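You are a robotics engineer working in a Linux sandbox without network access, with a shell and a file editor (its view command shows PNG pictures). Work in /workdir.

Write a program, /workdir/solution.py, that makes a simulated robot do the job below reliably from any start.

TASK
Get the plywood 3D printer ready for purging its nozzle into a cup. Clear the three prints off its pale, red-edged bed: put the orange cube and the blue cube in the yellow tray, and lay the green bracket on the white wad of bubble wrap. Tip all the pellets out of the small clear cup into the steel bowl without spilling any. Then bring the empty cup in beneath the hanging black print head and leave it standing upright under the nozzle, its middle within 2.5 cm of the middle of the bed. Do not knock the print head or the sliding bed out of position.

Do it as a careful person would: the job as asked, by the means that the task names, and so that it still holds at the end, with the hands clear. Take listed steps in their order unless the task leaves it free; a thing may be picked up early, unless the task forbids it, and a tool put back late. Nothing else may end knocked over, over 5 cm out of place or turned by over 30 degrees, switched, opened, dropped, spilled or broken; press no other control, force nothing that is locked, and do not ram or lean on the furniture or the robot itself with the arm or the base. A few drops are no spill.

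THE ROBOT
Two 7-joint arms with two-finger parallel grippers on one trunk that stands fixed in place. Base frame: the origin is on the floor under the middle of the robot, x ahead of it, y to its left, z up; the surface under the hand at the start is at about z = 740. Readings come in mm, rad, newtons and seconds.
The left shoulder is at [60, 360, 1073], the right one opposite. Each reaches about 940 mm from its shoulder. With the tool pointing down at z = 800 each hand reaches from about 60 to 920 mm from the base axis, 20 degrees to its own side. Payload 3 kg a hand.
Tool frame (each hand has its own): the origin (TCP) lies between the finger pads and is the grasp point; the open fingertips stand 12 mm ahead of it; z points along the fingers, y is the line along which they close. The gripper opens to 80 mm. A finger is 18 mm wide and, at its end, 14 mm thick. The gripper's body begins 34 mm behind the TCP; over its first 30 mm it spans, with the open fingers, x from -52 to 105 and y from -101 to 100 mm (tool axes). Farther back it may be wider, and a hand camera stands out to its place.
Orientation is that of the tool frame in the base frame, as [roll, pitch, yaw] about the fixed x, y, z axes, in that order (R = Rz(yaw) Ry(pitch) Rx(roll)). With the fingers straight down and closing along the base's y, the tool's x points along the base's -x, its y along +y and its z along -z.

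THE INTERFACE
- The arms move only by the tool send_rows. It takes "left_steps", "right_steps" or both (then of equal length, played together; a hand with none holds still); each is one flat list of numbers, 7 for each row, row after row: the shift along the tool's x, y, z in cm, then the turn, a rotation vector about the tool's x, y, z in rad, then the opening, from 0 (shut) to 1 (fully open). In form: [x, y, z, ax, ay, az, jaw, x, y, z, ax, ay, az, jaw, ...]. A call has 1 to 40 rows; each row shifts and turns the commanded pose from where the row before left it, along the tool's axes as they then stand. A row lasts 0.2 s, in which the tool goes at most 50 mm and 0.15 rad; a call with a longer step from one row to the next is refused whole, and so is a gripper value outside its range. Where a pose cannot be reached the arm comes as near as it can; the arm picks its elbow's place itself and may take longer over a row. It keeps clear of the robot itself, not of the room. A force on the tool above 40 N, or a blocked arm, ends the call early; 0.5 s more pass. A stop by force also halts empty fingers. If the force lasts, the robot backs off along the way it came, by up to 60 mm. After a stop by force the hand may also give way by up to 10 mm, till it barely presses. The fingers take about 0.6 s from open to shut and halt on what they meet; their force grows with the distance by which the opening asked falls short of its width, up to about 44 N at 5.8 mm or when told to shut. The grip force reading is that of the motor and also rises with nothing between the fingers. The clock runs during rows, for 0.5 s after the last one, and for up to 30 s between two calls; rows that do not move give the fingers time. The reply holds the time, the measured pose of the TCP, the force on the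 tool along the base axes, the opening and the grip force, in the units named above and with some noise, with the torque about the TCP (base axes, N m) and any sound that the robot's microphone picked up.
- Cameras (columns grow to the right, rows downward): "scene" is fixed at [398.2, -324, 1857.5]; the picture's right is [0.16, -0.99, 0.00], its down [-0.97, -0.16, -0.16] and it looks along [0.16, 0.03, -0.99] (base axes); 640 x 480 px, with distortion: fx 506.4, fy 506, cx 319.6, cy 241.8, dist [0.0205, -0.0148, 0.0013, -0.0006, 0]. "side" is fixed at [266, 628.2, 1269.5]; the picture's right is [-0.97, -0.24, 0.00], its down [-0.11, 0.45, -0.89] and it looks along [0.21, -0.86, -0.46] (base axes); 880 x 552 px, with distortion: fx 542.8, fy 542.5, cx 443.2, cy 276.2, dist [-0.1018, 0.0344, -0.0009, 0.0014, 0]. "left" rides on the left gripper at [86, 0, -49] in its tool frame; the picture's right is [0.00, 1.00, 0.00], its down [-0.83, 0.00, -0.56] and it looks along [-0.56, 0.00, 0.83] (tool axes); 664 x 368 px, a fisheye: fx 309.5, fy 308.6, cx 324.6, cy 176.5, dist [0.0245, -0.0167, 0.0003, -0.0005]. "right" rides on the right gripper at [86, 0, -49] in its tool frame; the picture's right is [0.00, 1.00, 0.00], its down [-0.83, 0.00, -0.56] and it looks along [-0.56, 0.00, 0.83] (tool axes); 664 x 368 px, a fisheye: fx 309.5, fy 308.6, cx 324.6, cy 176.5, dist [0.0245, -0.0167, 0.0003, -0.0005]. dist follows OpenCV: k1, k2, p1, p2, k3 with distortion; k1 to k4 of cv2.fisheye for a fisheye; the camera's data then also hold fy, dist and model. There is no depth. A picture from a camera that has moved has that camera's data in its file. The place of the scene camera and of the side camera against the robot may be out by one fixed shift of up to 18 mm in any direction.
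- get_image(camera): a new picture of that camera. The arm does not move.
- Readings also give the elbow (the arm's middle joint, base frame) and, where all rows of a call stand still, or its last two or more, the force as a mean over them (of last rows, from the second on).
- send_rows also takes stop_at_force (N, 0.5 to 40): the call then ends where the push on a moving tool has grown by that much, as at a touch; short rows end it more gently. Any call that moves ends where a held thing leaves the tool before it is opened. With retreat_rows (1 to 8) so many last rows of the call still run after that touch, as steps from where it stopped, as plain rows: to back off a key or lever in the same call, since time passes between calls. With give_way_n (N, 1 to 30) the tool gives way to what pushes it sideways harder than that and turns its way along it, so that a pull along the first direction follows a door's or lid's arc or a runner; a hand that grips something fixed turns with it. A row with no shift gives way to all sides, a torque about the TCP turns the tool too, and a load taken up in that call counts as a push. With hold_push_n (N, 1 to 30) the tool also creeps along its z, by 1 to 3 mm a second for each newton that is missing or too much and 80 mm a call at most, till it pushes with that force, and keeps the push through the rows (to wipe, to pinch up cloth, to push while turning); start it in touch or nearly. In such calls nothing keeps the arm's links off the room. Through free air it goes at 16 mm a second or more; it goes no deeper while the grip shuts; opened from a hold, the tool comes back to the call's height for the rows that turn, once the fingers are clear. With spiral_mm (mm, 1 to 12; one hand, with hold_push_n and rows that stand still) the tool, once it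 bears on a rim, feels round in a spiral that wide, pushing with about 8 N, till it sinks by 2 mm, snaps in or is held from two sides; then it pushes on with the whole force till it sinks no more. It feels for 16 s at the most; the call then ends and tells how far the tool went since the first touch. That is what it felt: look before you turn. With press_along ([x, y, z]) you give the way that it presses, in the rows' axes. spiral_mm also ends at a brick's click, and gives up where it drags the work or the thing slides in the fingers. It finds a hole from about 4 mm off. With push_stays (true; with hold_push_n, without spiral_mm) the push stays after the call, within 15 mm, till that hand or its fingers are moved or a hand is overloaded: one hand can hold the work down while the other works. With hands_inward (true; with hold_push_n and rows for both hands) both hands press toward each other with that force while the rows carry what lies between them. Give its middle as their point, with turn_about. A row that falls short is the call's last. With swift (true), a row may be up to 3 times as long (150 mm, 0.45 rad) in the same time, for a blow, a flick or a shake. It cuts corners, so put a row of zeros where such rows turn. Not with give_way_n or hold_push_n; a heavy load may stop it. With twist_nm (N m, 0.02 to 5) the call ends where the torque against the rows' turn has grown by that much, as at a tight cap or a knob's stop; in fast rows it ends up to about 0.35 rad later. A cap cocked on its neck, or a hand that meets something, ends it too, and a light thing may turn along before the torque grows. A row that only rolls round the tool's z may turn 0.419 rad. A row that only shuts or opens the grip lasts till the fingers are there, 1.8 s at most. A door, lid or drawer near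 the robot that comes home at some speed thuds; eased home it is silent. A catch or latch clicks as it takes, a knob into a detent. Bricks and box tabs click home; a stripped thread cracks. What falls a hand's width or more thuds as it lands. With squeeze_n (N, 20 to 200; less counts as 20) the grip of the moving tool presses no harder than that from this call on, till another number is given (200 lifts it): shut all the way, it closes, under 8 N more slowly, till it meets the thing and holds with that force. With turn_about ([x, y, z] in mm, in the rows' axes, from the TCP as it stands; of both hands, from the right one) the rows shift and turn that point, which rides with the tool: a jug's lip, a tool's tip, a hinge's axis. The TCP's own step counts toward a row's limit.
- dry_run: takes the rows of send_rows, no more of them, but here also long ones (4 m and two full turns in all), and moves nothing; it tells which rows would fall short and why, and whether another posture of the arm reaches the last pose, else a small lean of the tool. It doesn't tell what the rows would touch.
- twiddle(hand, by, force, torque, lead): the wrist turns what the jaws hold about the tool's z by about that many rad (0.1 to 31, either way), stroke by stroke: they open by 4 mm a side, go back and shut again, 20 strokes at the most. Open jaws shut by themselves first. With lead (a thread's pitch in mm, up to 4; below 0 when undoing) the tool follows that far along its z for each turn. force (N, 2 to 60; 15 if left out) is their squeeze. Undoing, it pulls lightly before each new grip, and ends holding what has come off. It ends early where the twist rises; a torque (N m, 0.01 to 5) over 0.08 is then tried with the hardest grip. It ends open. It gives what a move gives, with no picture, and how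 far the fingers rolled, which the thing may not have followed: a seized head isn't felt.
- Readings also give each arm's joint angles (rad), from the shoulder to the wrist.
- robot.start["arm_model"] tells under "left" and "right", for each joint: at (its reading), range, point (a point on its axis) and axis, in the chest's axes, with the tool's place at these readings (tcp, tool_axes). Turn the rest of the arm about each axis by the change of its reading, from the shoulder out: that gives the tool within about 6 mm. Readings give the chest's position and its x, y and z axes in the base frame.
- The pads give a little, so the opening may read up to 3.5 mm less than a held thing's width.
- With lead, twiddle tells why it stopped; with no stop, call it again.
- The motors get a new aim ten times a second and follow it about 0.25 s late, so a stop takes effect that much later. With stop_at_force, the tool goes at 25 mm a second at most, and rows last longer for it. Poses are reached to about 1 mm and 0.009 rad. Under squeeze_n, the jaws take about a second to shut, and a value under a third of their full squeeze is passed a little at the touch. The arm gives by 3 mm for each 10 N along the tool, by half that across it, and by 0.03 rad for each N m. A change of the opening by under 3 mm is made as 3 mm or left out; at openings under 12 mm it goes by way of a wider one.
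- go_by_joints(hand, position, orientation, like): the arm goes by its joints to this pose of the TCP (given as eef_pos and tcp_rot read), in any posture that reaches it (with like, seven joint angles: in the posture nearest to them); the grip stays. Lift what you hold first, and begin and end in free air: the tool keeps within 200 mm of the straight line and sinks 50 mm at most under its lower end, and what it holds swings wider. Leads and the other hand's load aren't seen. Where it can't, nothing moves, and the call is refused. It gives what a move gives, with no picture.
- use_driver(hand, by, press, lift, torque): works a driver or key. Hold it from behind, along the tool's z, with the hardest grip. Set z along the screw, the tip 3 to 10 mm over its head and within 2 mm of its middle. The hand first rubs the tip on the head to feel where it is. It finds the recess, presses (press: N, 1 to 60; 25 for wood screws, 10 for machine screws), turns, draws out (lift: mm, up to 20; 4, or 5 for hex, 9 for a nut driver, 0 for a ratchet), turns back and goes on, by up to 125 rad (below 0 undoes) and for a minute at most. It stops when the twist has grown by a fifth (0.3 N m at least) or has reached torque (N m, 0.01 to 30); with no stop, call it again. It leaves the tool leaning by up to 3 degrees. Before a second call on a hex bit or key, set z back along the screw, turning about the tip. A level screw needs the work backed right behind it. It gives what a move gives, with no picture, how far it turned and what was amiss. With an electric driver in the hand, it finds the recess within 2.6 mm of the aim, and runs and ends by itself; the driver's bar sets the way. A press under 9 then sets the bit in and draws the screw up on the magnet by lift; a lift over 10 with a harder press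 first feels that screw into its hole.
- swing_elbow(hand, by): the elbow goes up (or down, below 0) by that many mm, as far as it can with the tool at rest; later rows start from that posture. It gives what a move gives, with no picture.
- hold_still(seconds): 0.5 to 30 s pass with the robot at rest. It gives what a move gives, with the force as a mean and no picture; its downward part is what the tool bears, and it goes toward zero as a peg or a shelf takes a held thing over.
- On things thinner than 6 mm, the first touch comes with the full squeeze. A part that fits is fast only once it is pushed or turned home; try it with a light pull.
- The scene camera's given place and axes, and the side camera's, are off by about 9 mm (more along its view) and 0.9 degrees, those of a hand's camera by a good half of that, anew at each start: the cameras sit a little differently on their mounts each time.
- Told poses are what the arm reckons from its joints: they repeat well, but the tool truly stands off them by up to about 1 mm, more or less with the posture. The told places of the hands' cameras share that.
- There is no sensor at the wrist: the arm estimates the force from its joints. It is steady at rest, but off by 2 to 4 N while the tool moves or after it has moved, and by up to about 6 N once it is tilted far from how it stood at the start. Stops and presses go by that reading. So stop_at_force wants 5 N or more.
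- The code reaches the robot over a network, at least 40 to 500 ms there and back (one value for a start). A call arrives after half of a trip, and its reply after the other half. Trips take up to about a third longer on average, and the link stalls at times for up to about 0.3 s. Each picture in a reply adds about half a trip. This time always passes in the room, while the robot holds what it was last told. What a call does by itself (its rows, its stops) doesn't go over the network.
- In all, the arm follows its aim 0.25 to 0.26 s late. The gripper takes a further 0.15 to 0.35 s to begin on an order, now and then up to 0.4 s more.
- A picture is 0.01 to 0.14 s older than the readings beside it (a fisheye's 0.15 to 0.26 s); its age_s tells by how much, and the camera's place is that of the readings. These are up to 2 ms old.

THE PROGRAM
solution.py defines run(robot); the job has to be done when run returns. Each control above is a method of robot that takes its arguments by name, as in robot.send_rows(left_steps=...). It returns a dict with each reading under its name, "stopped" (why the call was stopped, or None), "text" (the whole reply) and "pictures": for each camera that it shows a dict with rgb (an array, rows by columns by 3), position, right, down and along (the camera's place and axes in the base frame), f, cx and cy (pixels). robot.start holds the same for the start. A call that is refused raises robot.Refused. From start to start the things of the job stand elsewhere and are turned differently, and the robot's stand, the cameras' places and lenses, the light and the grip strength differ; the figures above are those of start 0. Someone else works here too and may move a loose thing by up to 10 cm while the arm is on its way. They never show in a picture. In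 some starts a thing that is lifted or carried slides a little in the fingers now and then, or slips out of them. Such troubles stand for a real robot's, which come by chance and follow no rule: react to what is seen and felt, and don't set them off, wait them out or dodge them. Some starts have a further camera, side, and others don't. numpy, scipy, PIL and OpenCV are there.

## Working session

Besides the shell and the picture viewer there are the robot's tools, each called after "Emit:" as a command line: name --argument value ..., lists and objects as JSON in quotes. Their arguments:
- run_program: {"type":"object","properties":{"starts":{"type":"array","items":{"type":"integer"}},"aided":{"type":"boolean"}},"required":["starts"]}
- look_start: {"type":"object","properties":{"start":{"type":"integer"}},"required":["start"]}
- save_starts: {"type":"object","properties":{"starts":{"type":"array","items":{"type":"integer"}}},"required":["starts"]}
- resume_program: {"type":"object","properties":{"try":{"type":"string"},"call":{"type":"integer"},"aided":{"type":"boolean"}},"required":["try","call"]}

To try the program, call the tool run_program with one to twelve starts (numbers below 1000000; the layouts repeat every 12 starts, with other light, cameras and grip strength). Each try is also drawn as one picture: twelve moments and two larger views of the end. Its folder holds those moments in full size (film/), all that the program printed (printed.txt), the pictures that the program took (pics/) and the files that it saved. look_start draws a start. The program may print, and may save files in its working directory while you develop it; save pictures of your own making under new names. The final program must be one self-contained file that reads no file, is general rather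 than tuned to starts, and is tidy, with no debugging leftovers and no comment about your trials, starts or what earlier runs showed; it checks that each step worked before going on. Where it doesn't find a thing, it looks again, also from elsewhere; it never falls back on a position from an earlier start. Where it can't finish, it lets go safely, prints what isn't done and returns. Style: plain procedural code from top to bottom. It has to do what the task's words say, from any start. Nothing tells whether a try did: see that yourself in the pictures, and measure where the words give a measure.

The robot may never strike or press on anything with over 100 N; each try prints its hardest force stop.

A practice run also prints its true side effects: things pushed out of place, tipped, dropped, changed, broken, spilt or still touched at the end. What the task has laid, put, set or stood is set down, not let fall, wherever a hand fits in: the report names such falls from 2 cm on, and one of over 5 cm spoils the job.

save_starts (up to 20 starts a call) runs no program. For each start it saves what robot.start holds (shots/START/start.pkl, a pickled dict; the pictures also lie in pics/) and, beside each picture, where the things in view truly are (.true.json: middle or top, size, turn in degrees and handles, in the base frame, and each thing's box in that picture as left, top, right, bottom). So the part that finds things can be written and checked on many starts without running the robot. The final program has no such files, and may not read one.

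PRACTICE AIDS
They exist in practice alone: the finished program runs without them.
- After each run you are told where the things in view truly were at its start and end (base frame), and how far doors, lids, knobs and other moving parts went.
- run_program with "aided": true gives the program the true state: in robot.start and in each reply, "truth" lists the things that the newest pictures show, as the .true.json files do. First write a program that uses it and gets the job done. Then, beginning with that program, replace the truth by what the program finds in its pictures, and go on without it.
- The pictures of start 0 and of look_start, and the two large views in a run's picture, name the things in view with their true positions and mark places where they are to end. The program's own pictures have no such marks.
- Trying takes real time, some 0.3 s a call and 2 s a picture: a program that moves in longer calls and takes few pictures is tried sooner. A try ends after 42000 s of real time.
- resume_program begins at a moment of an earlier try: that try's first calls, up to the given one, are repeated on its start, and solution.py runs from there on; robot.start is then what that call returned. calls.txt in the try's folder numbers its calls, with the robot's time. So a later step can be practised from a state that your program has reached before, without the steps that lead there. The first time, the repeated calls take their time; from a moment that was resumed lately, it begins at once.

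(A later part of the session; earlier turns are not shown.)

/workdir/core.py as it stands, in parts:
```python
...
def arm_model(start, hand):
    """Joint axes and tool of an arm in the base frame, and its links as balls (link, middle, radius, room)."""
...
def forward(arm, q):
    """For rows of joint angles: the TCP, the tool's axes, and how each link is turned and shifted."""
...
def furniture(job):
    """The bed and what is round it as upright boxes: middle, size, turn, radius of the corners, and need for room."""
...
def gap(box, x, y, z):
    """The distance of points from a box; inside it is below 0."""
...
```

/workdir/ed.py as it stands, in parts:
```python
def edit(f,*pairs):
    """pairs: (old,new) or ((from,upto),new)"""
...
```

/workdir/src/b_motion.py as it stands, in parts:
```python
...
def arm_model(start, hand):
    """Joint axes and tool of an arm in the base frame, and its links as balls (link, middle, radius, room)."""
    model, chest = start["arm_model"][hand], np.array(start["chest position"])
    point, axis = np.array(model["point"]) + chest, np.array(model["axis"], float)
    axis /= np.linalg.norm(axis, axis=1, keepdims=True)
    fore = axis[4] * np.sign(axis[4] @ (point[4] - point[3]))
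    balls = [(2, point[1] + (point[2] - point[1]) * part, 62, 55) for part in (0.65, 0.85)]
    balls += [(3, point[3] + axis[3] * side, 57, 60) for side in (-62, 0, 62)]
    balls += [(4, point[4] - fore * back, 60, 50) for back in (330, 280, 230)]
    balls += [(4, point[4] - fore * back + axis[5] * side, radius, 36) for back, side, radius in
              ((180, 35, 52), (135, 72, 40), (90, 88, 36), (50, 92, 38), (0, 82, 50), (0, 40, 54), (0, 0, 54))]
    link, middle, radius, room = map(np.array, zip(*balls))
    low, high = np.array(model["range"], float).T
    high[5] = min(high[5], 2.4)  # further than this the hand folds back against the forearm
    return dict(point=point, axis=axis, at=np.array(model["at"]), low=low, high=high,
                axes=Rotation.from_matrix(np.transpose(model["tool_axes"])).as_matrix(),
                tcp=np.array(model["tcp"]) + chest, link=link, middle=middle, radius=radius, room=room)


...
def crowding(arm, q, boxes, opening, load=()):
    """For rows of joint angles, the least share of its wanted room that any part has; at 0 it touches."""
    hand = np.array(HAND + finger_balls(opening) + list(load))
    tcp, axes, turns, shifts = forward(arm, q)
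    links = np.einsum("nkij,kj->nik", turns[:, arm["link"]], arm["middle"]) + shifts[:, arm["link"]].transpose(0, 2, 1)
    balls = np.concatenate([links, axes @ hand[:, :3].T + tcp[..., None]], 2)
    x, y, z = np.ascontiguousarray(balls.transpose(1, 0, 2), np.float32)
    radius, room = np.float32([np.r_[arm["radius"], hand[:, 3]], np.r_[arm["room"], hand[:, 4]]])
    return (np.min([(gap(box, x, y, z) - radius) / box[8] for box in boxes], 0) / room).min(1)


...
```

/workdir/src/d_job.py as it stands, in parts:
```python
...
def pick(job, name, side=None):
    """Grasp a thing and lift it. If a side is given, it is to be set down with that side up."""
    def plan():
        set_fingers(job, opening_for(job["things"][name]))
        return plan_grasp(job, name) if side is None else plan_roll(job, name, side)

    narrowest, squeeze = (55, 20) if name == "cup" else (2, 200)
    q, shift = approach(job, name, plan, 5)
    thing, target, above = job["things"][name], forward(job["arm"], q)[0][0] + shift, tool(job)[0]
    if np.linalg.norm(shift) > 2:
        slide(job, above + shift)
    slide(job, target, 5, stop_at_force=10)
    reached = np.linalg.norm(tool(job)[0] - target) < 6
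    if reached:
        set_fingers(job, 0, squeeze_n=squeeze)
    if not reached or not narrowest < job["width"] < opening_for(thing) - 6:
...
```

```bash
cd /workdir && cat k3.py; sed -n 1,75p runs/019_start42/log.txt | cut -c1-170; head -c 1500 runs/015_start108/calls.txt
```

```text
"""lying cup: crops with the fitted rim (red) and the fit for either end: k3.py dir [x y turn]"""
import sys,cv2,numpy as np,pickle,data as D,core as C
d=sys.argv[1]; M=pickle.load(open(d+'/meta.pkl','rb')); job=D.newjob(); job.update(mount=M['mount'],bed=M['bed']); T=[]
cup=M['things']['cup']; at,turn=cup['at'],cup['turn']; E=C.shapes('cup')[1][1]
if len(sys.argv)>2: at=np.r_[M['bed']['at'][:2]+np.array(sys.argv[2:4],float),float(sys.argv[5]) if len(sys.argv)>5 else 740.]; turn=float(sys.argv[4])
for f,m in D.shots(d):
    v=D.view(job,f,m); r=[]
    if C.match(job,v,'cup',E,at[None],np.array([turn]))[1][0]<.5: continue
    for t in turn,turn+180:
        place=lambda rows:(np.c_[rows[:,:2],0*rows[:,0]+at[2]],rows[:,2],1.*(abs(rows[:,2]-t)>20))
        a,b,_=C.best_match(job,[v],'cup',E,place,np.random.normal([*at[:2],t],(3,3,4),(500,3))); r.append((a,b,C.match(job,v,'cup',E,a,b)[0][0]))
    if max(x[2] for x in r)<.45: continue
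    print(f[-13:],['%.2f'%x[2] for x in r]); im=cv2.imread(f); eye,ax=C.camera_pose(job,v)
    c,o=C.project(v,(np.array([at+C.UP*31,at+C.UP*31+C.level(turn,0,40)])-eye)@ax); s=int(70*310/np.linalg.norm(at-eye))
    cv2.circle(im,(int(o.real),int(o.imag)),2,(0,0,255),-1); T.append(cv2.resize(cv2.getRectSubPix(im,(2*s,2*s),(float(c.real),float(c.imag))),(240,240)))
cv2.imwrite('tmp/m.png',np.hstack(T[:5]))
--- Making room
277.7 #1 send [551.4, -172.1, 892.7] w62.7 F[0.4, 0.4, -0.2] q[0.82, 0.39, -0.44, 2.03, 0.05, 1.09, 0.13]  
279.5 #2 send [551.4, -171.8, 892.9] w79.4 F[0.5, 0.4, 0.5] q[0.82, 0.39, -0.44, 2.03, 0.05, 1.09, 0.13]  
277.7 #2 send_rows None [551.4, -171.8, 892.9] [0.5, 0.4, 0.5] 79.4 {'heard': 'thud'}
280.8 #3 send [551.9, -171.8, 932.6] w79.4 F[0.3, -1.0, 0.9] q[0.82, 0.33, -0.44, 2.0, 0.02, 1.18, 0.14]  
287.8 #5 go_b [495.7, -210.1, 1042.5] w79.4 F[0.9, -0.7, 0.7] q[0.62, -0.13, -0.29, 2.25, -0.0, 1.2, 0.22] dev elbow 2 wrist 1 
289.4 #6 go_b [419.8, -259.3, 1120.5] w79.4 F[1.0, 0.1, -0.3] q[0.28, -0.58, -0.0, 2.5, -0.0, 1.22, 0.27] dev elbow 2 wrist 2 
--- Finding the bed
290.6 MOVED cup [543.0, -178.0, 872.0] 145.0 -> [582.0, -162.0, 770.0] 110.0 88 tcp [ 420. -259. 1120.]
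      #10 saw tray [-325.  597.  740.] -25  fit 0.87/1.00 err [ 7. -2.  0.] 1
      #10 no wad [-412.  -29.  740.] 79  fit 0.97/0.53 err [ 1. -9.  0.] -3
      #10 saw bowl [-274.  398.  740.] 98  fit 0.93/1.00 err [ 6. -6.  0.] 0
      #10 saw cup [-162.  246.  740.] -71 [63. 82. 63.] fit 0.78/1.00 err [ 7. -6. 16.] -0
      #10 saw orange cube [-324.  597.  743.] -32  fit 0.88/1.00 err [ 7. -2. -1.] -1
      #10 saw blue cube [-279.  571.  743.] 56  fit 0.91/1.00 err [ 6. -2. -1.] 4
      #10 saw bracket [-395.  -55.  740.] 101  fit 0.75/0.96 err [ 10. -40. -65.] -2
    look_at [45.6 41.7  0.6  0.9  3.7 27.8]
297.1 #11 go_b [458.7, -252.1, 1023.2] w79.4 F[1.2, -0.6, 0.5] q[0.23, -0.25, -0.02, 2.45, 0.13, 1.12, 0.51] dev elbow 1 wrist 1 
298.5 #12 go_b [474.3, -258.3, 910.8] w79.4 F[-0.1, 0.4, 1.1] q[0.2, 0.08, -0.03, 2.4, 0.25, 1.02, 0.77] dev elbow 0 wrist 1 
300.2 #13 go_b [578.1, -325.8, 923.5] w79.4 F[-0.2, 0.9, 1.9] q[0.06, 0.18, -0.12, 2.26, 0.73, 0.89, 0.95] dev elbow 4 wrist 1 
301.8 #14 go_b [659.0, -467.8, 945.0] w79.4 F[0.9, 1.4, -0.5] q[-0.02, 0.29, -0.28, 2.13, 1.21, 0.76, 1.13] dev elbow 5 wrist 1 
      #16 saw bowl [-284.  402.  740.] -24  fit 0.79/0.47 err [-4. -2.  0.] 0
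      #16 saw cup [-173.  253.  740.] -74 [63. 82. 63.] fit 0.84/1.00 err [-5.  1. 16.] -0
    look_at [309.4  17.5  -0.9   1.   -3.2  33.5]
307.1 #17 go_b [633.3, -415.5, 926.8] w79.4 F[1.1, 1.6, -0.8] q[0.06, 0.25, -0.27, 2.21, 1.09, 0.74, 0.5] dev elbow 5 wrist 1 
308.8 #18 go_b [600.9, -367.7, 908.2] w79.4 F[1.6, 0.6, 0.7] q[0.26, 0.23, -0.38, 2.28, 1.0, 0.75, -0.16] dev elbow 1 wrist 1 
310.6 #19 go_b [564.7, -327.4, 892.7] w79.4 F[0.6, 0.0, -0.1] q[0.36, 0.2, -0.39, 2.36, 0.87, 0.74, -0.79] dev elbow 3 wrist 2 
312.2 #20 go_b [525.2, -292.6, 877.2] w79.4 F[0.1, 2.3, 0.8] q[0.49, 0.17, -0.43, 2.44, 0.76, 0.73, -1.42] dev elbow 4 wrist 2 
313.7 #21 go_b [587.2, -368.4, 876.5] w79.4 F[1.7, 0.0, 0.6] q[0.54, 0.29, -0.55, 2.31, 0.39, 0.58, -1.86] dev elbow 1 wrist 1 
314.8 #22 go_b [621.5, -399.5, 884.8] w79.4 F[1.1, -1.3, -0.4] q[0.53, 0.35, -0.57, 2.25, 0.18, 0.5, -2.05] dev elbow 3 wrist 2 
316.0 #23 go_b [655.1, -424.5, 898.1] w79.4 F[-1.3, 0.0, -0.3] q[0.56, 0.41, -0.64, 2.19, -0.0, 0.43, -2.27] dev elbow 2 wrist 2 
      #25 no wad [-418.  -31.  740.] -100  fit 0.79/0.55 err [-10.  -4.   0.] -2
317.1 bed [ 745.3 -406.   812. ] -0.1 [ 5.9 -5.8 -1.3 -0.2  0.2 -0.2]
--- Finding the things
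    survey [188.2  21.   12.9  -2.3]
321.4 #26 go_b [629.4, -339.8, 916.4] w79.4 F[1.4, -0.5, -0.6] q[0.51, 0.29, -0.45, 2.17, 0.01, 0.68, -1.62] dev elbow 2 wrist 2 
323.1 #27 go_b [589.7, -262.1, 954.2] w79.4 F[-0.8, -0.8, -1.4] q[0.47, 0.18, -0.29, 2.14, 0.04, 0.93, -1.0] dev elbow 2 wrist 2 
324.8 #28 go_b [536.0, -197.4, 1005.6] w79.4 F[-0.1, -0.9, -0.2] q[0.55, 0.07, -0.25, 2.12, 0.08, 1.19, -0.38] dev elbow 3 wrist 1 
326.5 #29 go_b [467.7, -148.2, 1062.3] w79.4 F[-0.3, 0.0, -0.6] q[0.62, -0.04, -0.18, 2.1, 0.1, 1.44, 0.26] dev elbow 3 wrist 1 
      #31 saw tray [-327.  591.  740.] -26  fit 0.87/1.00 err [1. 0. 0.] -0
      #31 no wad [-410.  -31.  740.] 81  fit 0.95/0.76 err [-2. -3.  0.] -1
      #31 saw bowl [-276.  395.  740.] -21  fit 0.93/1.00 err [-0. -1.  0.] 0
      #31 saw cup [-160.  244.  740.] 108 [63. 82. 63.] fit 0.72/1.00 err [ 3.  0. 16.] -0
      #31 saw orange cube [-325.  593.  743.] -31  fit 0.89/1.00 err [-0.  2. -1.] 0
      #31 saw blue cube [-281.  568.  743.] 55  fit 0.89/1.00 err [-1.  3. -1.] 3
      #31 saw bracket [-407.  -80.  740.] 99  fit 0.72/1.00 err [ -6. -57. -65.] -4
327.6 cup truly {'name': 'pellet cup', 'centre': [582.0, -162.0, 770.0], 'size': [64.0, 62.0, 80.0], 'yaw': 110.0, 'tilt': 88, 'foot_top_z': [724.0, 816.0]}
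--- Standing the cup
327.6 sides cup [[-1.0, -0.3, 0.0]] [63. 82. 63.] true tilt 88
    plan_roll [-7.4 35. ]
    plan_roll [-7.3 34.9]
333.1 #32 go_b [508.1, -118.5, 1010.0] w79.4 F[-0.1, -0.3, 1.5] q[0.58, 0.06, -0.2, 2.14, 0.38, 1.17, 0.0] dev elbow 4 wrist 2 
334.6 #33 go_b [561.4, -127.4, 968.7] w79.4 F[0.5, 0.1, 1.2] q[0.9, 0.17, -0.58, 2.18, 0.67, 0.91, -0.27] dev elbow 3 wrist 1 
335.8 #34 go_b [613.2, -179.5, 945.8] w79.4 F[0.4, 1.6, 1.1] q[1.03, 0.27, -0.77, 2.22, 0.94, 0.63, -0.52] dev elbow 8 wrist 2 
337.1 #35 go_b [647.2, -265.4, 961.4] w79.4 F[0.5, 0.0, -1.0] q[1.25, 0.36, -1.03, 2.27, 1.23, 0.35, -0.8] dev elbow 13 wrist 3 
338.8 #36 go_b [564.4, -168.1, 824.5] w79.4 F[-0.5, 0.1, 0.0] q[1.31, 0.62, -0.76, 2.27, 1.86, 0.23, -1.39] dev elbow 4 wrist 2 
      #38 saw cup [-162.  244.  740.] -71 [63. 82. 63.] fit 0.78/1.00 err [ 1. -0. 16.] -0
    plan_roll [-5.3 34.9]
344.2 #39 go_b [586.4, -93.2, 911.4] w79.4 F[1.4, 1.0, -1.1] q[1.44, 0.48, -0.87, 2.22, 1.8, 0.26, -1.03] dev elbow 9 wrist 2 
345.5 #40 go_b [591.5, -30.1, 997.8] w79.4 F[-0.7, 0.8, 0.6] q[1.6, 0.35, -1.0, 2.17, 1.75, 0.31, -0.67] dev elbow 10 wrist 1 
346.7 #41 go_b [584.6, -92.8, 909.3] w79.4 F[0.7, 0.2, -0.3] q[1.5, 0.51, -0.93, 2.23, 1.75, 0.3, -0.96] dev elbow 6 wrist 2 
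348.0 #42 go_b [562.3, -169.0, 824.6] w79.4 F[1.1, 0.4, -1.2] q[1.3, 0.61, -0.76, 2.29, 1.73, 0.24, -1.28] dev elbow 9 wrist 2 
      #44 saw bowl [-277.  396.  740.] -7  fit 0.78/0.31 err [-2. -0.  0.] -0
      #44 saw cup [-162.  244.  740.] -72 [63. 82. 63.] fit 0.82/1.00 err [ 1. -0. 16.] 0
354.4 #45 send [561.3, -169.0, 774.6] w79.4 F[0.3, 0.1, 0.4] q[1.26, 0.75, -0.72, 2.21, 1.95, 0.29, -1.43]  
357.1 #46 send [561.4, -169.0, 774.6] w57.8 F[0.1, 0.2, 0.2] q[1.26, 0.75, -0.72, 2.21, 1.95, 0.29, -1.44]  
359.1 #47 send [562.1, -168.7, 825.7] w57.8 F[0.8, 0.5, -0.2] q[1.29, 0.59, -0.75, 2.29, 1.72, 0.23, -1.28]  
    plan_setting [390.5   0.    6.8  -2.2]
361.4 #48 go_b [552.1, -104.3, 843.3] w57.8 F[0.5, 0.5, 0.3] q[1.27, 0.51, -0.68, 2.27, 1.66, 0.28, -0.92] dev elbow 6 wrist 2 
362.9 #49 go_b [535.5, -42.6, 867.8] w57.8 F[2.5, 0.1, -0.4] q[1.27, 0.43, -0.62, 2.25, 1.6, 0.36, -0.54] dev elbow 9 wrist 3 
364.2 #50 go_b [513.7, 14.5, 899.3] w57.8 F[2.0, 1.4, 0.0] q[1.28, 0.35, -0.58, 2.23, 1.55, 0.44, -0.17] dev elbow 5 wrist 2 
365.6 #51 go_b [484.2, 66.7, 934.3] w57.8 F[0.7, 0.4, -1.2] q[1.4, 0.3, -0.64, 2.22, 1.52, 0.55, 0.21] dev elbow 3 wrist 1 
367.2 #52 go_b [497.5, 14.6, 902.8] w57.8 F[1.3, 1.9, -0.7] q[1.25, 0.31, -0.61, 2.3, 1.9, 0.66, 0.65] dev elbow 3 wrist 1 
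368.4 #53 go_b [507.0, -11.7, 891.5] w57.8 F[1.3, 1.0, 0.8] q[1.1, 0.3, -0.52, 2.34, 2.08, 0.69, 0.86] dev elbow 5 wrist 1 
369.6 #54 go_b [518.8, -39.5, 882.9] w57.8 F[0.9, 1.7, -1.0] q[1.03, 0.31, -0.5, 2.38, 2.27, 0.75, 1.08] dev elbow 2 wrist 1 
1 1.0 s go_by_joints
2 3.9 s go_by_joints
3 5.6 s send_rows
4 6.5 s go_by_joints
5 7.7 s hold_still
6 7.8 s get_image
7 9.3 s hold_still
8 9.5 s get_image
9 12.8 s go_by_joints
10 14.0 s go_by_joints
11 15.2 s go_by_joints
12 16.5 s go_by_joints
13 17.7 s go_by_joints
14 18.9 s hold_still
15 19.1 s get_image
16 24.6 s go_by_joints
17 26.1 s go_by_joints
18 27.8 s go_by_joints
19 29.3 s go_by_joints
20 30.6 s go_by_joints
21 31.9 s go_by_joints
22 33.1 s go_by_joints
23 34.6 s go_by_joints
24 35.7 s hold_still
25 35.8 s get_image
26 41.1 s go_by_joints
27 43.6 s go_by_joints
28 44.7 s hold_still
29 44.8 s get_image
30 51.5 s send_rows
31 53.5 s go_by_joints
32 55.1 s go_by_joints
33 56.7 s go_by_joints
34 58.3 s go_by_joints
35 59.7 s go_by_joints
36 60.9 s hold_still
37 61.0 s get_image
38 64.4 s send_rows
39 66.2 s send_rows
40 68.2 s send_rows
41 70.6 s go_by_joints
42 71.7 s go_by_joints
43 73.4 s go_by_joints
44 74.5 s go_by_joints
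45 76.2 s go_by_joints
46 77.4 s go_by_joints
47 79.0 s go_by_joints
48 80.2 s go_by_joints
49 81.3 s go_by_joints
50 82.5 s hold_still
51 82.6 s get_image
52 86.9 s send_rows
53 88.9 s send_rows
54 90.5 s send_rows
55 92.4 s send_rows
56 93.5 s hold_still
57 93.7 s get_image
58 98.6 s send_rows
59 101.3 s go_by_joints
60 102.5 s go_by_joints
61 104.9 s go_by_joints
62 106.5 s go_by_joints
63 107.6 s hold_still
64 107.7 s get_image
65 111.1 s send_rows
66 112.9 s send_rows
67 115.0 s send_rows
68 117.1 s go_by_joints
69 118.6 s go_by_joints
70 
```

```bash
cd /workdir && cat src/dev_log.py src/dev_drop.py build.py data.py; cat mock.py
```

```text
# ================= development only =================
import pickle, time
np.set_printoptions(suppress=True, precision=1, linewidth=200)
DEV = dict(truth={}, meta=[], calls=[])
NAMES = {'printed bracket': 'bracket', 'pellet cup': 'cup', 'sorting bowl': 'bowl', 'kitting tray floor': 'tray', 'wad of bubble wrap': 'wad', 'plywood printer bed': 'bed'}
def note(*a):
    line = '%5.1f ' % DEV['job']['reply']['time'] + ' '.join(str(x) for x in a)
    DEV['calls'].append(line); print(line)
def bare(job): return {a: dict(b, views=len(b['views'])) for a, b in job['things'].items()}
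def take_truth(job, truth):
    W, seen = DEV['truth'], {}
    cubes = [t for t in truth if t['name'] == 'test cube']
    if len(cubes) == 2: seen['orange cube'], seen['blue cube'] = cubes
    elif cubes:
        where = lambda n: tool(job)[0] if DEV.get('carried') == n else W.get(n, {'centre': [9e3] * 3})['centre']
        seen[min(list(PRINTS)[:2], key=lambda n: np.linalg.norm(np.array(cubes[0]['centre']) - where(n)))] = cubes[0]
    for t in truth:
        if t['name'] in NAMES: seen[NAMES[t['name']]] = t
    for n, t in seen.items():
        t.setdefault('centre', t.get('top'))
        if n == job['held']:
            tcp, axes = tool(job); off = (np.array(t['centre']) - tcp) @ axes - job['foot'] + 7 * (n == 'bracket') * np.cross(job['upward'], job['facing']) - job['upward'] * job['things'][n]['size'][2] / 2
            tilt = np.degrees(np.arccos(np.clip(axes[2] @ job['upward'], -1, 1)))
            if np.linalg.norm(off) > 3.5 or 4 < abs(tilt - t['tilt']) < 45: note('in hand', n, 'off', off, 'tilt %.0f/%.0f' % (t['tilt'], tilt))
        elif n == DEV.get('carried'):
            note('lies', n, t['centre'], t['tilt']); DEV['carried'] = None
        elif n in W and np.linalg.norm(np.array(t['centre']) - W[n]['centre']) > 2.5: note('MOVED', n, W[n]['centre'], W[n].get('yaw'), '->', t['centre'], t.get('yaw'), t.get('tilt'), 'tcp', tool(job)[0].round())
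        W[n] = t
    return seen
def spy(job):
    robot = job['robot']; DEV['job'] = job
    class Spy:
        start, Refused = robot.start, robot.Refused
        def __getattr__(self, control):
            def call(**k):
                before = job['reply']; r = getattr(robot, control)(**k)
                if job['held']: DEV['carried'] = job['held']
                DEV['n'] = DEV.get('n', 0) + 1
                if control == 'get_image':
                    DEV['seen'] = take_truth(job, r.get('truth', []))
                    DEV['meta'].append(dict(n=DEV['n'], camera=k['camera'], truth=dict(DEV['truth']), seen=list(DEV['seen']), tool=tool(job), time=before['time'], things=bare(job),
                                            **{key: job.get(key) for key in ('held', 'width', 'foot', 'upward', 'poured', 'mount', 'bed')}))
                    return r
                extra = ''
                if control == 'go_by_joints' and k['hand'] == 'right':
                    arm = job['arm']; _, _, tu, sh = forward(arm, np.array([k['like'], r['right_joint angles']]))
                    P = np.einsum('nkij,kj->nki', tu[:, arm['link']], arm['middle']) + sh[:, arm['link']]; d = np.linalg.norm(P[0] - P[1], axis=1)
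                    extra = 'dev elbow %.0f wrist %.0f' % (d[:5].max(), d[-4:].max())
                    if d[:5].max() > 40 or d[-4:].max() > 22: note(DEV['n'], extra, np.round(k['like'], 2).tolist(), r['right_joint angles'])
                if control != 'hold_still': DEV['calls'].append('%5.1f #%d %s %s w%.1f F%s q%s %s %s' % (r['time'], DEV['n'], control[:4], r['right_eef_pos'], r['right_gripper_width'], r['right_wrist_force'], np.round(r['right_joint angles'], 2).tolist(), extra, r['stopped'] or ''))
                odd = {a: b for a, b in r.items() if a not in robot.start and 'allow' not in a and 'mean' not in a and 'stop' not in a}
                if r['stopped'] or odd: note('#%d' % DEV['n'], control, r['stopped'], r['right_eef_pos'], r['right_wrist_force'], r['right_gripper_width'], str(odd)[:200])
                return r
            return call
    job['robot'] = Spy()
    take_truth(job, robot.start.get('truth', []))
plain_attempt, plain_run, plain_choose = attempt, run, choose_posture
def attempt(job, what, *a):
    if DEV.get('job') is not job: spy(job)
    DEV['calls'].append('--- ' + what)
    return plain_attempt(job, what, *a)
def choose_posture(job, poses, *a, **k):
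    q = plain_choose(job, poses, *a, **k); x = job['last settings']; DEV['calls'].append('    %s %s' % (poses.__qualname__.split('.')[0], x)); return q
plain_locate, plain_flecks, plain_calibrate = locate, flecks, calibrate
def locate(job, view, name):
    job['last fit'] = None; old = job['things'].get(name); th = plain_locate(job, view, name); lf = job['last fit']
    if lf and (th or lf[3][0] > .5 and lf[4][0] > .5):
        line = '      #%d %s %s %s %.0f %s fit %.2f/%.2f' % (DEV['n'], 'saw' if th else 'no', name, (lf[0] - job['bed']['at'] * (1, 1, 0)).round(), wrap(lf[1], 360), '' if lf[2] == SIZE[name] else np.array(lf[2]), lf[3][0], lf[4][0])
        t = DEV['seen'].get(name); loud = DEV['n'] > 30 and th and old and np.linalg.norm(th['at'] - old['at']) > 15
        if t:
            e = lf[0] - np.r_[t['centre'][:2], t.get('foot_top_z', [740])[0]]; a = wrap(lf[1] - t['yaw'], SYMMETRY[name]); line += ' err %s %.0f' % (e.round(), a)
            loud = loud or th and DEV['n'] > 16 and (np.linalg.norm(e[:2 if t.get('tilt', 0) > 20 else 3]) > 9 or abs(a) > 15 and t.get('tilt', 0) < 20)
        DEV['calls'].append(line)
        if loud: print(line)
    return th
plain_sides = sides_to_raise
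def sides_to_raise(job, name):
    s = plain_sides(job, name); tilt = DEV['truth'].get(name, {}).get('tilt', 0)
    if s or tilt > 20: note('sides', name, np.array(s).round(1).tolist(), np.array(job['things'][name]['size']), 'true tilt', tilt)
    return s
def flecks(job, *a):
    v = plain_flecks(job, *a); note('flecks %.2f' % v); return v
def calibrate(job, views):
    plain_calibrate(job, views)
    if len(views) == 3: note('bed', job['bed']['at'], '%.1f' % job['bed']['turn'], job['mount'])
def run(robot):
    t = time.process_time()
    try: plain_run(robot)
    finally:
        job = DEV['job']; print('cpu %.0f' % (time.process_time() - t))
        pickle.dump(dict(meta=DEV['meta'], things=bare(job), bed=job.get('bed'), mount=job.get('mount')), open('meta.pkl', 'wb')); open('log.txt', 'w').write('\n'.join(DEV['calls']) + '\n')
# practice: resume in mid-carry of the empty cup, let it fall, and recover
plain_room, plain_things = make_room, find_things
def make_room(job):
    command(job, 'send_rows', right_steps=[0, 0, 0, 0, 0.1, 0, 0] * 6)
    set_fingers(job, 80); job['width'] = 80.; DEV['fell'] = tool(job)[0]
    slide(job, tool(job)[0] + UP * 40); command(job, 'hold_still', seconds=4)
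    swing(job, inverse(job['arm'], np.array([[0.3, -0.5, 0, 2.3, 0, 1.3, 0.3]]), np.array([420, -260, 1120]), attitude(180), 12)[0][0])
    job.update({'poured': True, 'emptied': True, 'set down': set(PRINTS), 'slipped': {'cup'}})
def find_things(job):
    job['things'].pop('cup', 0); job['held'] = None; survey(job)
    job['things'].setdefault('cup', dict(at=np.r_[DEV['fell'][:2], TABLE], turn=0, size=SIZE['cup'], top=UP, views=[]))
    note('cup truly', DEV['truth'].get('cup'))
def do_steps(job):
    attempt(job, 'Standing the cup', 4, stand_cup)
def undone(job): 
    DEV['rounds'] = DEV.get('rounds', 0) + 1
    return ['cup'] * (not cup_stands(job)) if DEV['rounds'] != 2 else []
import sys
parts=['a_head','b_motion','c_vision','d_job']
txt='\n\n'.join(open(f'src/{p}.py').read() for p in parts if open(f'src/{p}.py').read())
open('core.py','w').write(txt)
if len(sys.argv)>1:
    if 'final' in sys.argv: txt=''.join(l for l in txt.splitlines(True) if '# DEV' not in l)
    open('solution.py','w').write(txt+''.join('\n\n'+open(f'src/dev_{p}.py').read() for p in sys.argv[1:] if p!='final'))
import pickle,glob,numpy as np
from geo import loadcam
def runs(pat='runs/00[78]_*'):
    return sorted(glob.glob(pat),key=lambda d:(d[:8],int(d.split('start')[1])))
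def shots(d,cam='right'):
    M=pickle.load(open(d+'/meta.pkl','rb'))['meta']
    F=[f for f in sorted(glob.glob(f'{d}/pics/*_{cam}.png')) if '/000_' not in f]
    M=[m for m in M if m['camera']==cam]
    assert len(F)==len(M),(d,len(F),len(M))
    return list(zip(F,M))
import types, core as C
from scipy.spatial.transform import Rotation
def picture(job,f,m):
    c=loadcam(f)
    job['robot']=types.SimpleNamespace(get_image=lambda camera:{'pictures':{camera:c}})
    job.update(reply={'right_eef_pos':m['tool'][0],'right_tcp_rot':Rotation.from_matrix(m['tool'][1]).as_euler('xyz')},**{k:m[k] for k in('held','width','foot','upward','poured')})
    if m['held']: job['things'].setdefault(m['held'],dict(m['things'][m['held']],views=[]))
def view(job,f,m):
    picture(job,f,m); return C.take_picture(job)
def true(m,n):
    t=m['truth'][n]; return np.r_[t['centre'][:2],812. if n=='bed' else t.get('foot_top_z',[740.])[0]],float(t.get('yaw',0))
C.command=lambda *a,**k:None
def newjob(): return dict(slipped=set(),things={},white=np.ones(3),mount=np.zeros(6))
"""kinematic offline test of the planner: python3 mock.py first last (>=12: random layouts)"""
import os; os.environ['OMP_NUM_THREADS']=os.environ['OPENBLAS_NUM_THREADS']='1'
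import sys,pickle,time,numpy as np,types
import core as C
from tr import truth
from scipy.spatial.transform import Rotation as Ro
np.set_printoptions(suppress=True,precision=2,linewidth=200)
BN=['table','leftarm','ped','sh','pedL','shL','bed','head','nozzle','bar','sideL','sideR','rodL','rodR','motL','motR','beam','wire1','wire2','board','muffs','tape','carton','camp','desk','console','encl']
def layout(s):
    T=truth(s%12); W={}; cubes=['orange cube','blue cube']
    for t in T:
        n={'printed bracket':'bracket','pellet cup':'cup','sorting bowl':'bowl','kitting tray floor':'tray','wad of bubble wrap':'wad'}.get(t['name'])
        if t['name']=='test cube': n=cubes.pop(0)
        if t['name']=='plywood printer bed': bed=np.r_[t['centre'][:2],812.]
        if n: W[n]=dict(at=np.r_[t.get('centre',t.get('top'))[:2],812. if n in C.PRINTS else 740.],turn=t['yaw'],size=C.SIZE[n],views=[],top=C.UP.copy())
    if s>=12:
        g=np.random.default_rng(s)
        while 1:
            P=g.uniform((-121,-117),(75,112),(3,2))
            if min(np.linalg.norm(P[i]-P[i-1]) for i in range(3))>59: break
        for n,p in zip(C.PRINTS,P): W[n].update(at=bed+[*p,0],turn=g.uniform(0,360))
        while 1:
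            c,b=g.uniform((-440,180),(-260,460),(2,2))
            tb=np.float32([*(W['tray']['at']-bed)[:2],0,200,140,30,W['tray']['turn'],0,1])
            if 115<np.linalg.norm(c-b)<240 and b[1]>240 and C.gap(tb,*c,0)>45 and C.gap(tb,*b,0)>70 and C.gap(np.float32([-274,93,0,70,130,30,0,0,1]),*c,0)>45: break
        W['cup']['at']=np.r_[bed[:2]+c,740]; W['bowl']['at']=np.r_[bed[:2]+b,740]
    if os.environ.get('TIP'):
        g=np.random.default_rng(s+1); n='orange cube'; W[n]['top']=[*C.level(W[n]['turn']+90*np.arange(4),1),-C.UP][g.integers(5)]
        size,_,top=C.shapes('bracket')[g.integers(1,5)]; n='bracket'; W[n].update(size=size,top=C.level(W[n]['turn'],*top[:2])+C.UP*top[2])
    return bed,W
def test(s,verbose=False):
    st=pickle.load(open(f'shots/{s%36}/start.pkl','rb')); bed,W=layout(s)
    arm=C.arm_model(st,'right'); S=dict(q=np.array(st['right_joint angles']),w=80.,t=0.,n=0,job=None,worst=(9,),low=[]); r0={k:v for k,v in st.items() if k!='pictures'}
    def reply():
        p,T=C.forward(arm,S['q'][None])[:2]; S['n']+=1
        return {**r0,'right_joint angles':S['q'].copy(),'right_eef_pos':p[0],'right_tcp_rot':Ro.from_matrix(T[0]).as_euler('xyz'),'right_gripper_width':S['w'],'stopped':None}
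    def check(Q,kind):
        job=S['job'] or dict(bed=dict(at=bed,turn=0.),things=W,held=None)
        near=min(W,key=lambda n:np.linalg.norm(W[n]['at'][:2]-C.forward(arm,Q)[0][:,:2],axis=1).min()+999*(n in('tray','wad','bowl'))) if kind=='rows' else None
        B=C.obstacles(job,near); B[:,8]=1; a=dict(arm,room=arm['room']*0+1); H=C.HAND; C.HAND=[h[:4]+(1,) for h in H]
        load=[l[:4]+(1,) for l in C.load_balls(job)] if kind!='rows' else []
        C.HAND=H; B=C.obstacles(job,near); d=[C.crowding(arm,Q,[b],S['w'],C.load_balls(job) if kind!='rows' else []).min() for b in B]
        k=int(np.argmin(d))
        if d[k]<.55: S['low'].append('%s:%s:%s %.2f'%(S.get('phase',''),kind,BN[k] if k<len(BN) else 'thing%d'%(k-len(BN)),d[k]))
    def go_by_joints(hand,position,orientation,like):
        if hand=='right':
            q=np.array(like); check(np.linspace(S['q'],q,25),'go'); S['t']+=1+1.3*np.abs(q-S['q']).max(); S['q']=q
            if verbose: print('   go',np.round(position),q)
        elif verbose: print('   left',position,np.array(like))
        return reply()
    def send_rows(right_steps,**k):
        Q=[S['q']]
        for row in np.reshape(right_steps,(-1,7)):
            p,T=C.forward(arm,Q[-1][None])[:2]; Q.append(C.inverse(arm,Q[-1][None],p+T[0]@row[:3]*10,T,3)[0][0])
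        S['q']=Q[-1]; S['t']+=.7+.2*len(Q); p=C.forward(arm,Q[-1][None])[0][0]
        if row[6]>0:
            if S.get('held'):
                w=W[S['held']]; w['at']=S['job']['things'][S['held']]['at'].copy(); w['at'][2]=C.resting_height(S['job'],S['held'],w['at'][:1],w['at'][1:2])[0]; w['views']=[]
                top=T[0]@S['T'].T@w['top']; b=np.degrees(np.arctan2(T[0][1,1],T[0][0,1])); F=np.r_[[C.UP,-C.UP],C.level(b+90*np.arange(4),1)]
                if S['held']=='bracket' and top[2]>.35: w.update(size=C.SIZE['bracket'],top=C.UP.copy(),turn=b)
                elif S['held']=='bracket': w.update(top=top,turn=S['job']['things']['bracket']['turn'])
                else: w.update(top=F[(F@top).argmax()],turn=b)
                S['held']=None
            S['w']=row[6]*80
        elif not S.get('held'):
            S['held']=min((*C.PRINTS,'cup'),key=lambda n:np.linalg.norm(W[n]['at'][:2]-p[:2])); S['T']=T[0]; S['w']=63. if S['held']=='cup' else 30.
        check(np.array(Q),'rows'); return reply()
    def look(job):
        for n in W:
            job['view']=C.tool(job)[0]+C.tool(job)[1]@C.CAMERA; W[n]['views']=sorted(W[n]['views']+[job['view']],key=lambda e:np.linalg.norm(e-W[n]['at']))[:3]
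            if n!=job['held']: job['things'][n]=dict(W[n])
        return set(W)
    def find_bed(job):
        S['job']=job; job['bed']=dict(at=bed,turn=0.); job['view']=0; return True
    C.look,C.locate_bed,C.calibrate,C.flecks=look,find_bed,lambda *a:0,lambda j,m,r:9*(r>25)
    def letter(job,eye,cube,face):
        r=eye-cube['at']-15*(C.UP+face); return float(face@cube['top']>.9),310*face@r/(r@r)
    C.letter_on=letter
    if not hasattr(C,'cp0'): C.cp0=C.choose_posture
    notes=[]
    def cp(job,poses,*a,**k):
        kind=poses.__qualname__.split('.')[0]; S['phase']=kind.replace('plan_','')+str(sum(n[0]=='g' for n in notes)+(kind=='plan_grasp')); t=time.time(); q=C.cp0(job,poses,*a,**k); x=job['last settings'].copy(); x[0]%=360
        sn=C.strain(arm,q).max()
        if verbose: print(kind,x,'strain %.2f cpu %.1f'%(sn,time.time()-t))
        if kind=='plan_roll': x[0]=C.wrap(x[0],360)
        if kind in('plan_grasp','plan_pour','plan_setting','plan_roll'): notes.append(kind[5]+','.join('%.0f'%v for v in x[:4 if kind=='plan_grasp' else 2])+('!%.1f'%sn if sn>.15 else ''))
        return q
    C.choose_posture=cp
    robot=types.SimpleNamespace(start=st,Refused=KeyError,go_by_joints=go_by_joints,send_rows=send_rows,hold_still=lambda seconds:reply())
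    t=time.time(); print('==',s,end=' '); C.run(robot); print('  calls',S['n'],'sim %.0f cpu %.0f'%(S['t'],time.time()-t),' '.join(notes),'\n   ',S['low'],flush=True)
if __name__=='__main__':
    for s in range(int(sys.argv[1]),int(sys.argv[2])+1): test(s,len(sys.argv)>3)
```

```bash
cd /workdir && cat > u1.py <<'E'
"""clearance of the upper arm's lower part from the desk in the logged runs"""
import glob,re,pickle,numpy as np,core as C
np.set_printoptions(suppress=True,precision=2,linewidth=200)
st=pickle.load(open('shots/0/start.pkl','rb')); arm=C.arm_model(st,'right'); P,A=arm['point'],arm['axis']
print(P[:4],A[:4],arm['at'])
up=(P[2]-P[1])/np.linalg.norm(P[2]-P[1])
for sgn in 1,-1:
  M=np.array([P[1]+up*u+A[1]*s*sgn for u,s in ((0,70),(40,62),(90,35),(140,0))]); R=np.array([66,64,62,60])
  out=[]
  for d in sorted(glob.glob('runs/01[0-9]_*')):
    try: L=open(d+'/log.txt').read(); bed=pickle.load(open(d+'/meta.pkl','rb'))['bed']
    except Exception: continue
    Q=np.array([eval(m) for m in re.findall(r' q(\[[^\]]*\])',L)])
    if bed is None or not len(Q): continue
    box=C.furniture(dict(bed=bed))[18]; _,_,tu,sh=C.forward(arm,Q); X=np.einsum('nij,kj->nki',tu[:,1],M)+sh[:,1,None]
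    g=C.gap(box,*X.transpose(2,0,1))-R; i,k=np.unravel_index(g.argmin(),g.shape)
    out.append((g.min(),d[5:],k,Q[i,:3],Q[:,0].min(),Q[:,0].max(),bed['at'][:2].round()))
  print(sgn,len(out))
  for o in sorted(out,key=lambda o:o[0])[:9]: print('%.0f'%o[0],*o[1:])
E
python3 build.py; python3 u1.py; grep -h "send.*w[56][0-9]" runs/018_start42/log.txt | awk '{print $7}' | uniq | tr '\n' ' '
```

```text
[[  60.1 -360.  1072.9]
 [  60.1 -360.  1072.9]
 [-217.4 -358.  1224.1]
 [-178.  -363.5 1296.4]] [[ 0.    0.    1.  ]
 [ 0.01  1.    0.  ]
 [-0.88  0.01  0.48]
 [ 0.04  1.    0.05]] [-0.01 -1.07 -0.06  2.66 -0.06  1.55 -0.04]
1 37
5 019_start42 1 [ 2.23 -0.15 -2.09] -0.99 2.23 [ 745. -406.]
10 014_start46 1 [ 2.34  0.28 -1.99] -0.44 2.34 [ 745. -406.]
16 012_start31 0 [ 2.4   1.33 -1.3 ] -0.46 2.4 [ 745. -406.]
17 014_start43 0 [ 2.44  1.34 -1.29] -0.82 2.44 [ 745. -406.]
19 018_start42 1 [ 2.29  0.53 -1.64] -0.06 2.31 [ 745. -406.]
21 012_start26 0 [ 2.34  0.93 -1.36] -0.49 2.34 [ 745. -404.]
22 014_start41 0 [ 2.29  0.69 -1.4 ] -0.5 2.29 [ 745. -406.]
24 017_start42 3 [ 0.28 -0.58 -0.01] 0.01 0.82 [ 745. -406.]
26 016_start42 3 [ 0.28 -0.58 -0.01] -0.28 1.23 [ 745. -406.]
-1 37
-13 012_start31 1 [-0.14  0.14  0.22] -0.46 2.4 [ 745. -406.]
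-11 018_start42 1 [ 0.02 -0.06  0.42] -0.06 2.31 [ 745. -406.]
-11 014_start43 1 [-0.2   0.28  0.07] -0.82 2.44 [ 745. -406.]
-11 014_start46 1 [-0.25  0.24  0.12] -0.44 2.34 [ 745. -406.]
-10 014_start41 1 [-0.26  0.25  0.16] -0.5 2.29 [ 745. -406.]
-10 014_start38 1 [-0.26  0.32  0.19] -0.47 1.88 [ 744. -405.]
-10 012_start29 1 [-0.19 -0.07  0.46] -0.49 2.02 [ 746. -405.]
-10 017_start42 1 [ 0.01 -0.12  0.4 ] 0.01 0.82 [ 745. -406.]
-9 019_start42 1 [-0.35  0.44  0.59] -0.99 2.23 [ 745. -406.]
w62.7 w59.7 w60.4 w59.7 w60.4 w60.0 w60.4 w60.0 w60.4 w62.3 
```

```bash
cd /workdir && python3 k3.py runs/019_start42 -162 244 -71 | head -12
```

```text
020_right.png ['0.60', '0.54']
179_right.png ['0.67', '0.69']
219_right.png ['0.49', '0.12']
233_right.png ['0.59', '0.50']
246_right.png ['0.00', '0.52']
310_right.png ['0.52', '0.51']
328_right.png ['0.62', '0.65']
201_right.png ['0.78', '0.74']
203_right.png ['0.78', '0.74']
209_right.png ['0.83', '0.74']
226_right.png ['0.79', '0.72']
233_right.png ['0.78', '0.56']
```

View /workdir/tmp/m.png

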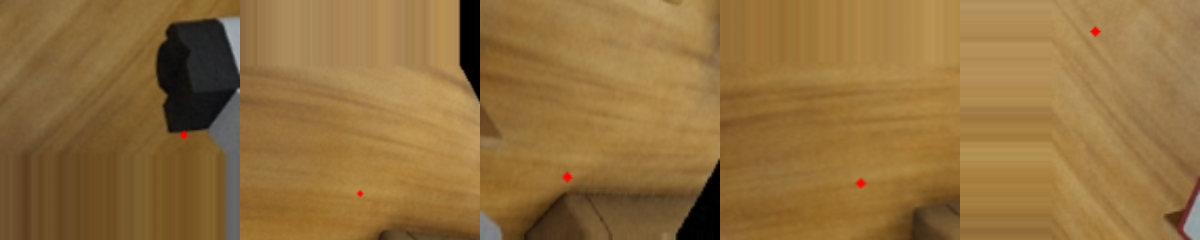

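```bash
cd /workdir && python3 - <<'E'
from ed import edit
edit('src/b_motion.py',
("""    fore = axis[4] * np.sign(axis[4] @ (point[4] - point[3]))
    balls = [(2, point[1] + (point[2] - point[1]) * part, 62, 55) for part in (0.65, 0.85)]
""","""    upper, fore = point[2] - point[1], axis[4] * np.sign(axis[4] @ (point[4] - point[3]))
    balls = [(1, point[1] + upper * part + axis[1] * side, radius, 28) for part, side, radius in
             ((0.1, 66, 72), (0.28, 35, 68), (0.45, 0, 60))]
    balls += [(2, point[1] + upper * part, 62, 55) for part in (0.65, 0.85)]
"""),
("""    return (np.min([(gap(box, x, y, z) - radius) / box[8] for box in boxes], 0) / room).min(1)
""","""    gaps = [(gap(box, x, y, z) - radius) / box[8] for box in boxes]
    for box, one in zip(boxes, gaps):
        if np.allclose(box[:2], arm["point"][0, :2], atol=20):  # the root of the upper arm sits on this pedestal
            one[:, np.flatnonzero(arm["link"] == 1)] = np.inf
    return (np.min(gaps, 0) / room).min(1)
"""))
edit('src/d_job.py',
("""    narrowest, squeeze = (55, 20) if name == "cup" else (2, 200)
""","""    # The cup tapers, so its width tells whether a fallen one is held by its open end.
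    narrowest, squeeze = (55 if side is None else 60, 20) if name == "cup" else (2, 200)
"""))
E
sed -i "s/F=\[f for f in sorted(glob.glob(f'{d}\/pics\/\*_{cam}.png')) if '\/000_' not in f\]/F=[f for f in sorted(glob.glob(f'{d}\/pics\/*_{cam}.png'),key=lambda f:int(f.split('\/')[-1].split('_')[0])) if '\/000_' not in f]/" data.py; grep -n "F=\[" data.py
python3 - <<'E'
import pickle,numpy as np,glob
print({tuple(pickle.load(open(f,'rb'))['chest position']) for f in glob.glob('/workdir/shots/*/start.pkl')})
E
python3 build.py; grep -h "saw cup.* 812\.\]" runs/014_*/log.txt | awk '{print $(NF-6),$(NF-5),$(NF-4)}' | grep -o "[01]\.[0-9][0-9]/[01]\.[0-9]*" | sort | tr '\n' ' '; cat v5.py; ls runs/019_start42/pics | grep right.png | sort -n | head -20 | tr '\n' ' '
```

```text
7:    F=[f for f in sorted(glob.glob(f'{d}/pics/*_{cam}.png'),key=lambda f:int(f.split('/')[-1].split('_')[0])) if '/000_' not in f]
{(0.1, -0.1, 1072.8), (0.0, 0.0, 1072.8), (0.1, -0.0, 1073.0), (0.1, 0.1, 1073.1), (-0.1, 0.0, 1073.0), (0.0, 0.2, 1072.9), (-0.0, 0.1, 1073.0), (-0.0, -0.1, 1072.9), (-0.0, -0.2, 1073.0), (0.0, 0.0, 1072.7), (0.1, -0.1, 1072.9), (-0.1, -0.0, 1072.8), (-0.1, 0.1, 1073.0), (-0.0, -0.0, 1072.9), (0.1, -0.2, 1073.2), (-0.1, 0.1, 1073.2), (0.0, -0.1, 1073.0), (0.0, -0.0, 1073.1), (0.1, 0.0, 1072.9), (-0.1, -0.1, 1073.0), (-0.0, 0.2, 1073.2), (0.1, -0.1, 1073.0), (-0.2, 0.0, 1073.1), (-0.0, 0.0, 1073.0), (0.1, -0.4, 1073.0), (0.2, -0.1, 1073.0), (-0.1, -0.0, 1073.1), (0.2, -0.2, 1072.9)}
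0.46/0.33 0.47/0.35 0.66/1.00 0.67/1.00 0.67/1.00 0.67/1.00 0.68/1.00 0.68/1.00 0.68/1.00 0.70/1.00 0.70/1.00 0.70/1.00 0.74/1.00 0.77/1.00 """sequential replay of look() on recorded runs: python3 v5.py [glob]"""
import os; os.environ['OMP_NUM_THREADS']=os.environ['OPENBLAS_NUM_THREADS']='1'
from data import *; import time,sys,cv2
from multiprocessing import Pool
cv2.setNumThreads(1)
np.set_printoptions(suppress=True,precision=1,linewidth=200)
def one(d):
    S=shots(d); job=newjob(); R=[]; L=[]
    if d.endswith('007_start4'): S=S[:6]
    picture(job,*S[0]); assert C.locate_bed(job); C.calibrate(job,[view(job,*S[i]) for i in((0,2,3) if d<'runs/009' else (0,1,2))]); held=None
    L.append('%s bed %s %.1f'%(d[5:],(job['bed']['at']-true(S[0][1],'bed')[0])[:2],job['bed']['turn']))
    if d<'runs/009': job['things'].update({n:dict(at=true(S[-1][1],n)[0]+[4,3,0],turn=true(S[-1][1],n)[1]+2,size=C.SIZE[n],views=[view(job,*S[0])]) for n in('tray','wad')})
    for f,m in S:
        v=view(job,f,m)
        if held and m['held']!=held: job['things'][held].update(at=m['things'][held]['at'],views=[])
        for n,t in m['things'].items():
            if n in job['things'] and (t.get('error')==np.inf or t.get('views')==0): job['things'][n].update(at=t['at'],views=[])
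        held=m['held']
        for n in('tray','wad','bowl','cup',*C.PRINTS):
            if n==held: continue
            job['last fit']=None; t=time.time(); th=C.locate(job,v,n); t=time.time()-t
            if th: job['things'][n]=th
            if n not in m['truth']:
                if th: L.append('   %s %s ghost %s'%(f[-13:-10],n,th['at']))
                continue
            at,turn=true(m,n); tf,ts=np.ravel(C.match(job,v,n,C.shapes(n)[0][1],at[None],np.array([turn]))); dist=np.linalg.norm(at-v['position']); lf=job['last fit']
            e=lf and lf[0]-at; a=lf and C.wrap(lf[1]-turn,C.SYMMETRY[n]); R.append(dict(n=n,f=f,seen=bool(th),e=e,a=a,d=dist,ts=ts,t=t,lf=lf))
            tag='WRONG' if th and (np.linalg.norm(e)>8+4*(n=='wad') or abs(a)>8 or th['size']!=C.SIZE[n]) else 'missed' if not th and (ts>.8 and dist<min(450,2.3*(v['position'][2]-at[2]-30)) or ts>.3 and dist<200) else 'nearly' if lf and not th and lf[3][0]>.57 and lf[4][0]>.6 and np.linalg.norm(e)>30 else None
            if tag: L.append('   %s %s %s d%.0f true %.2f/%.2f'%(f[-13:-10],n,tag,dist,tf,ts)+(' found %.2f/%.2f e%s a%.0f %s'%(lf[3][0],lf[4][0],e.round(),a,lf[2][1]) if lf else ''))
    return R,L,{k:job[k] for k in('white','mount','bed')}
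if __name__=='__main__':
    D=runs(*sys.argv[1:]); O=Pool(2).map(one,D,1); R=sum([o[0] for o in O],[]); print('\n'.join(sum([o[1] for o in O],[]))); pickle.dump({**pickle.load(open('tmp/cal.pkl','rb')),**{d:o[2] for d,o in zip(D,O)}},open('tmp/cal.pkl','wb'))
    for n in('tray','wad','bowl','cup',*C.PRINTS):
        r=[x for x in R if x['n']==n and x['seen']]; near=[x for x in r if x['d']<250]
        print(n,len(r),'t %.2f'%np.mean([x['t'] for x in r]),'fit',np.percentile([100*x['lf'][3][0] for x in r],[0,10,50]),'near',len(near),np.percentile([100*x['lf'][3][0] for x in near],[0,10,50]),'err',np.percentile([np.linalg.norm(x['e']) for x in near],[50,90,100]),'bias',np.mean([x['e'] for x in near],0),'ang',np.percentile([abs(x['a']) for x in near],[50,100]))
201_right.png 203_right.png 209_right.png 219_right.png 226_right.png 233_right.png 240_right.png 265_right.png 277_right.png 283_right.png 289_right.png 294_right.png 298_right.png 302_right.png 309_right.png 313_right.png 317_right.png 321_right.png 327_right.png 331_right.png 
```

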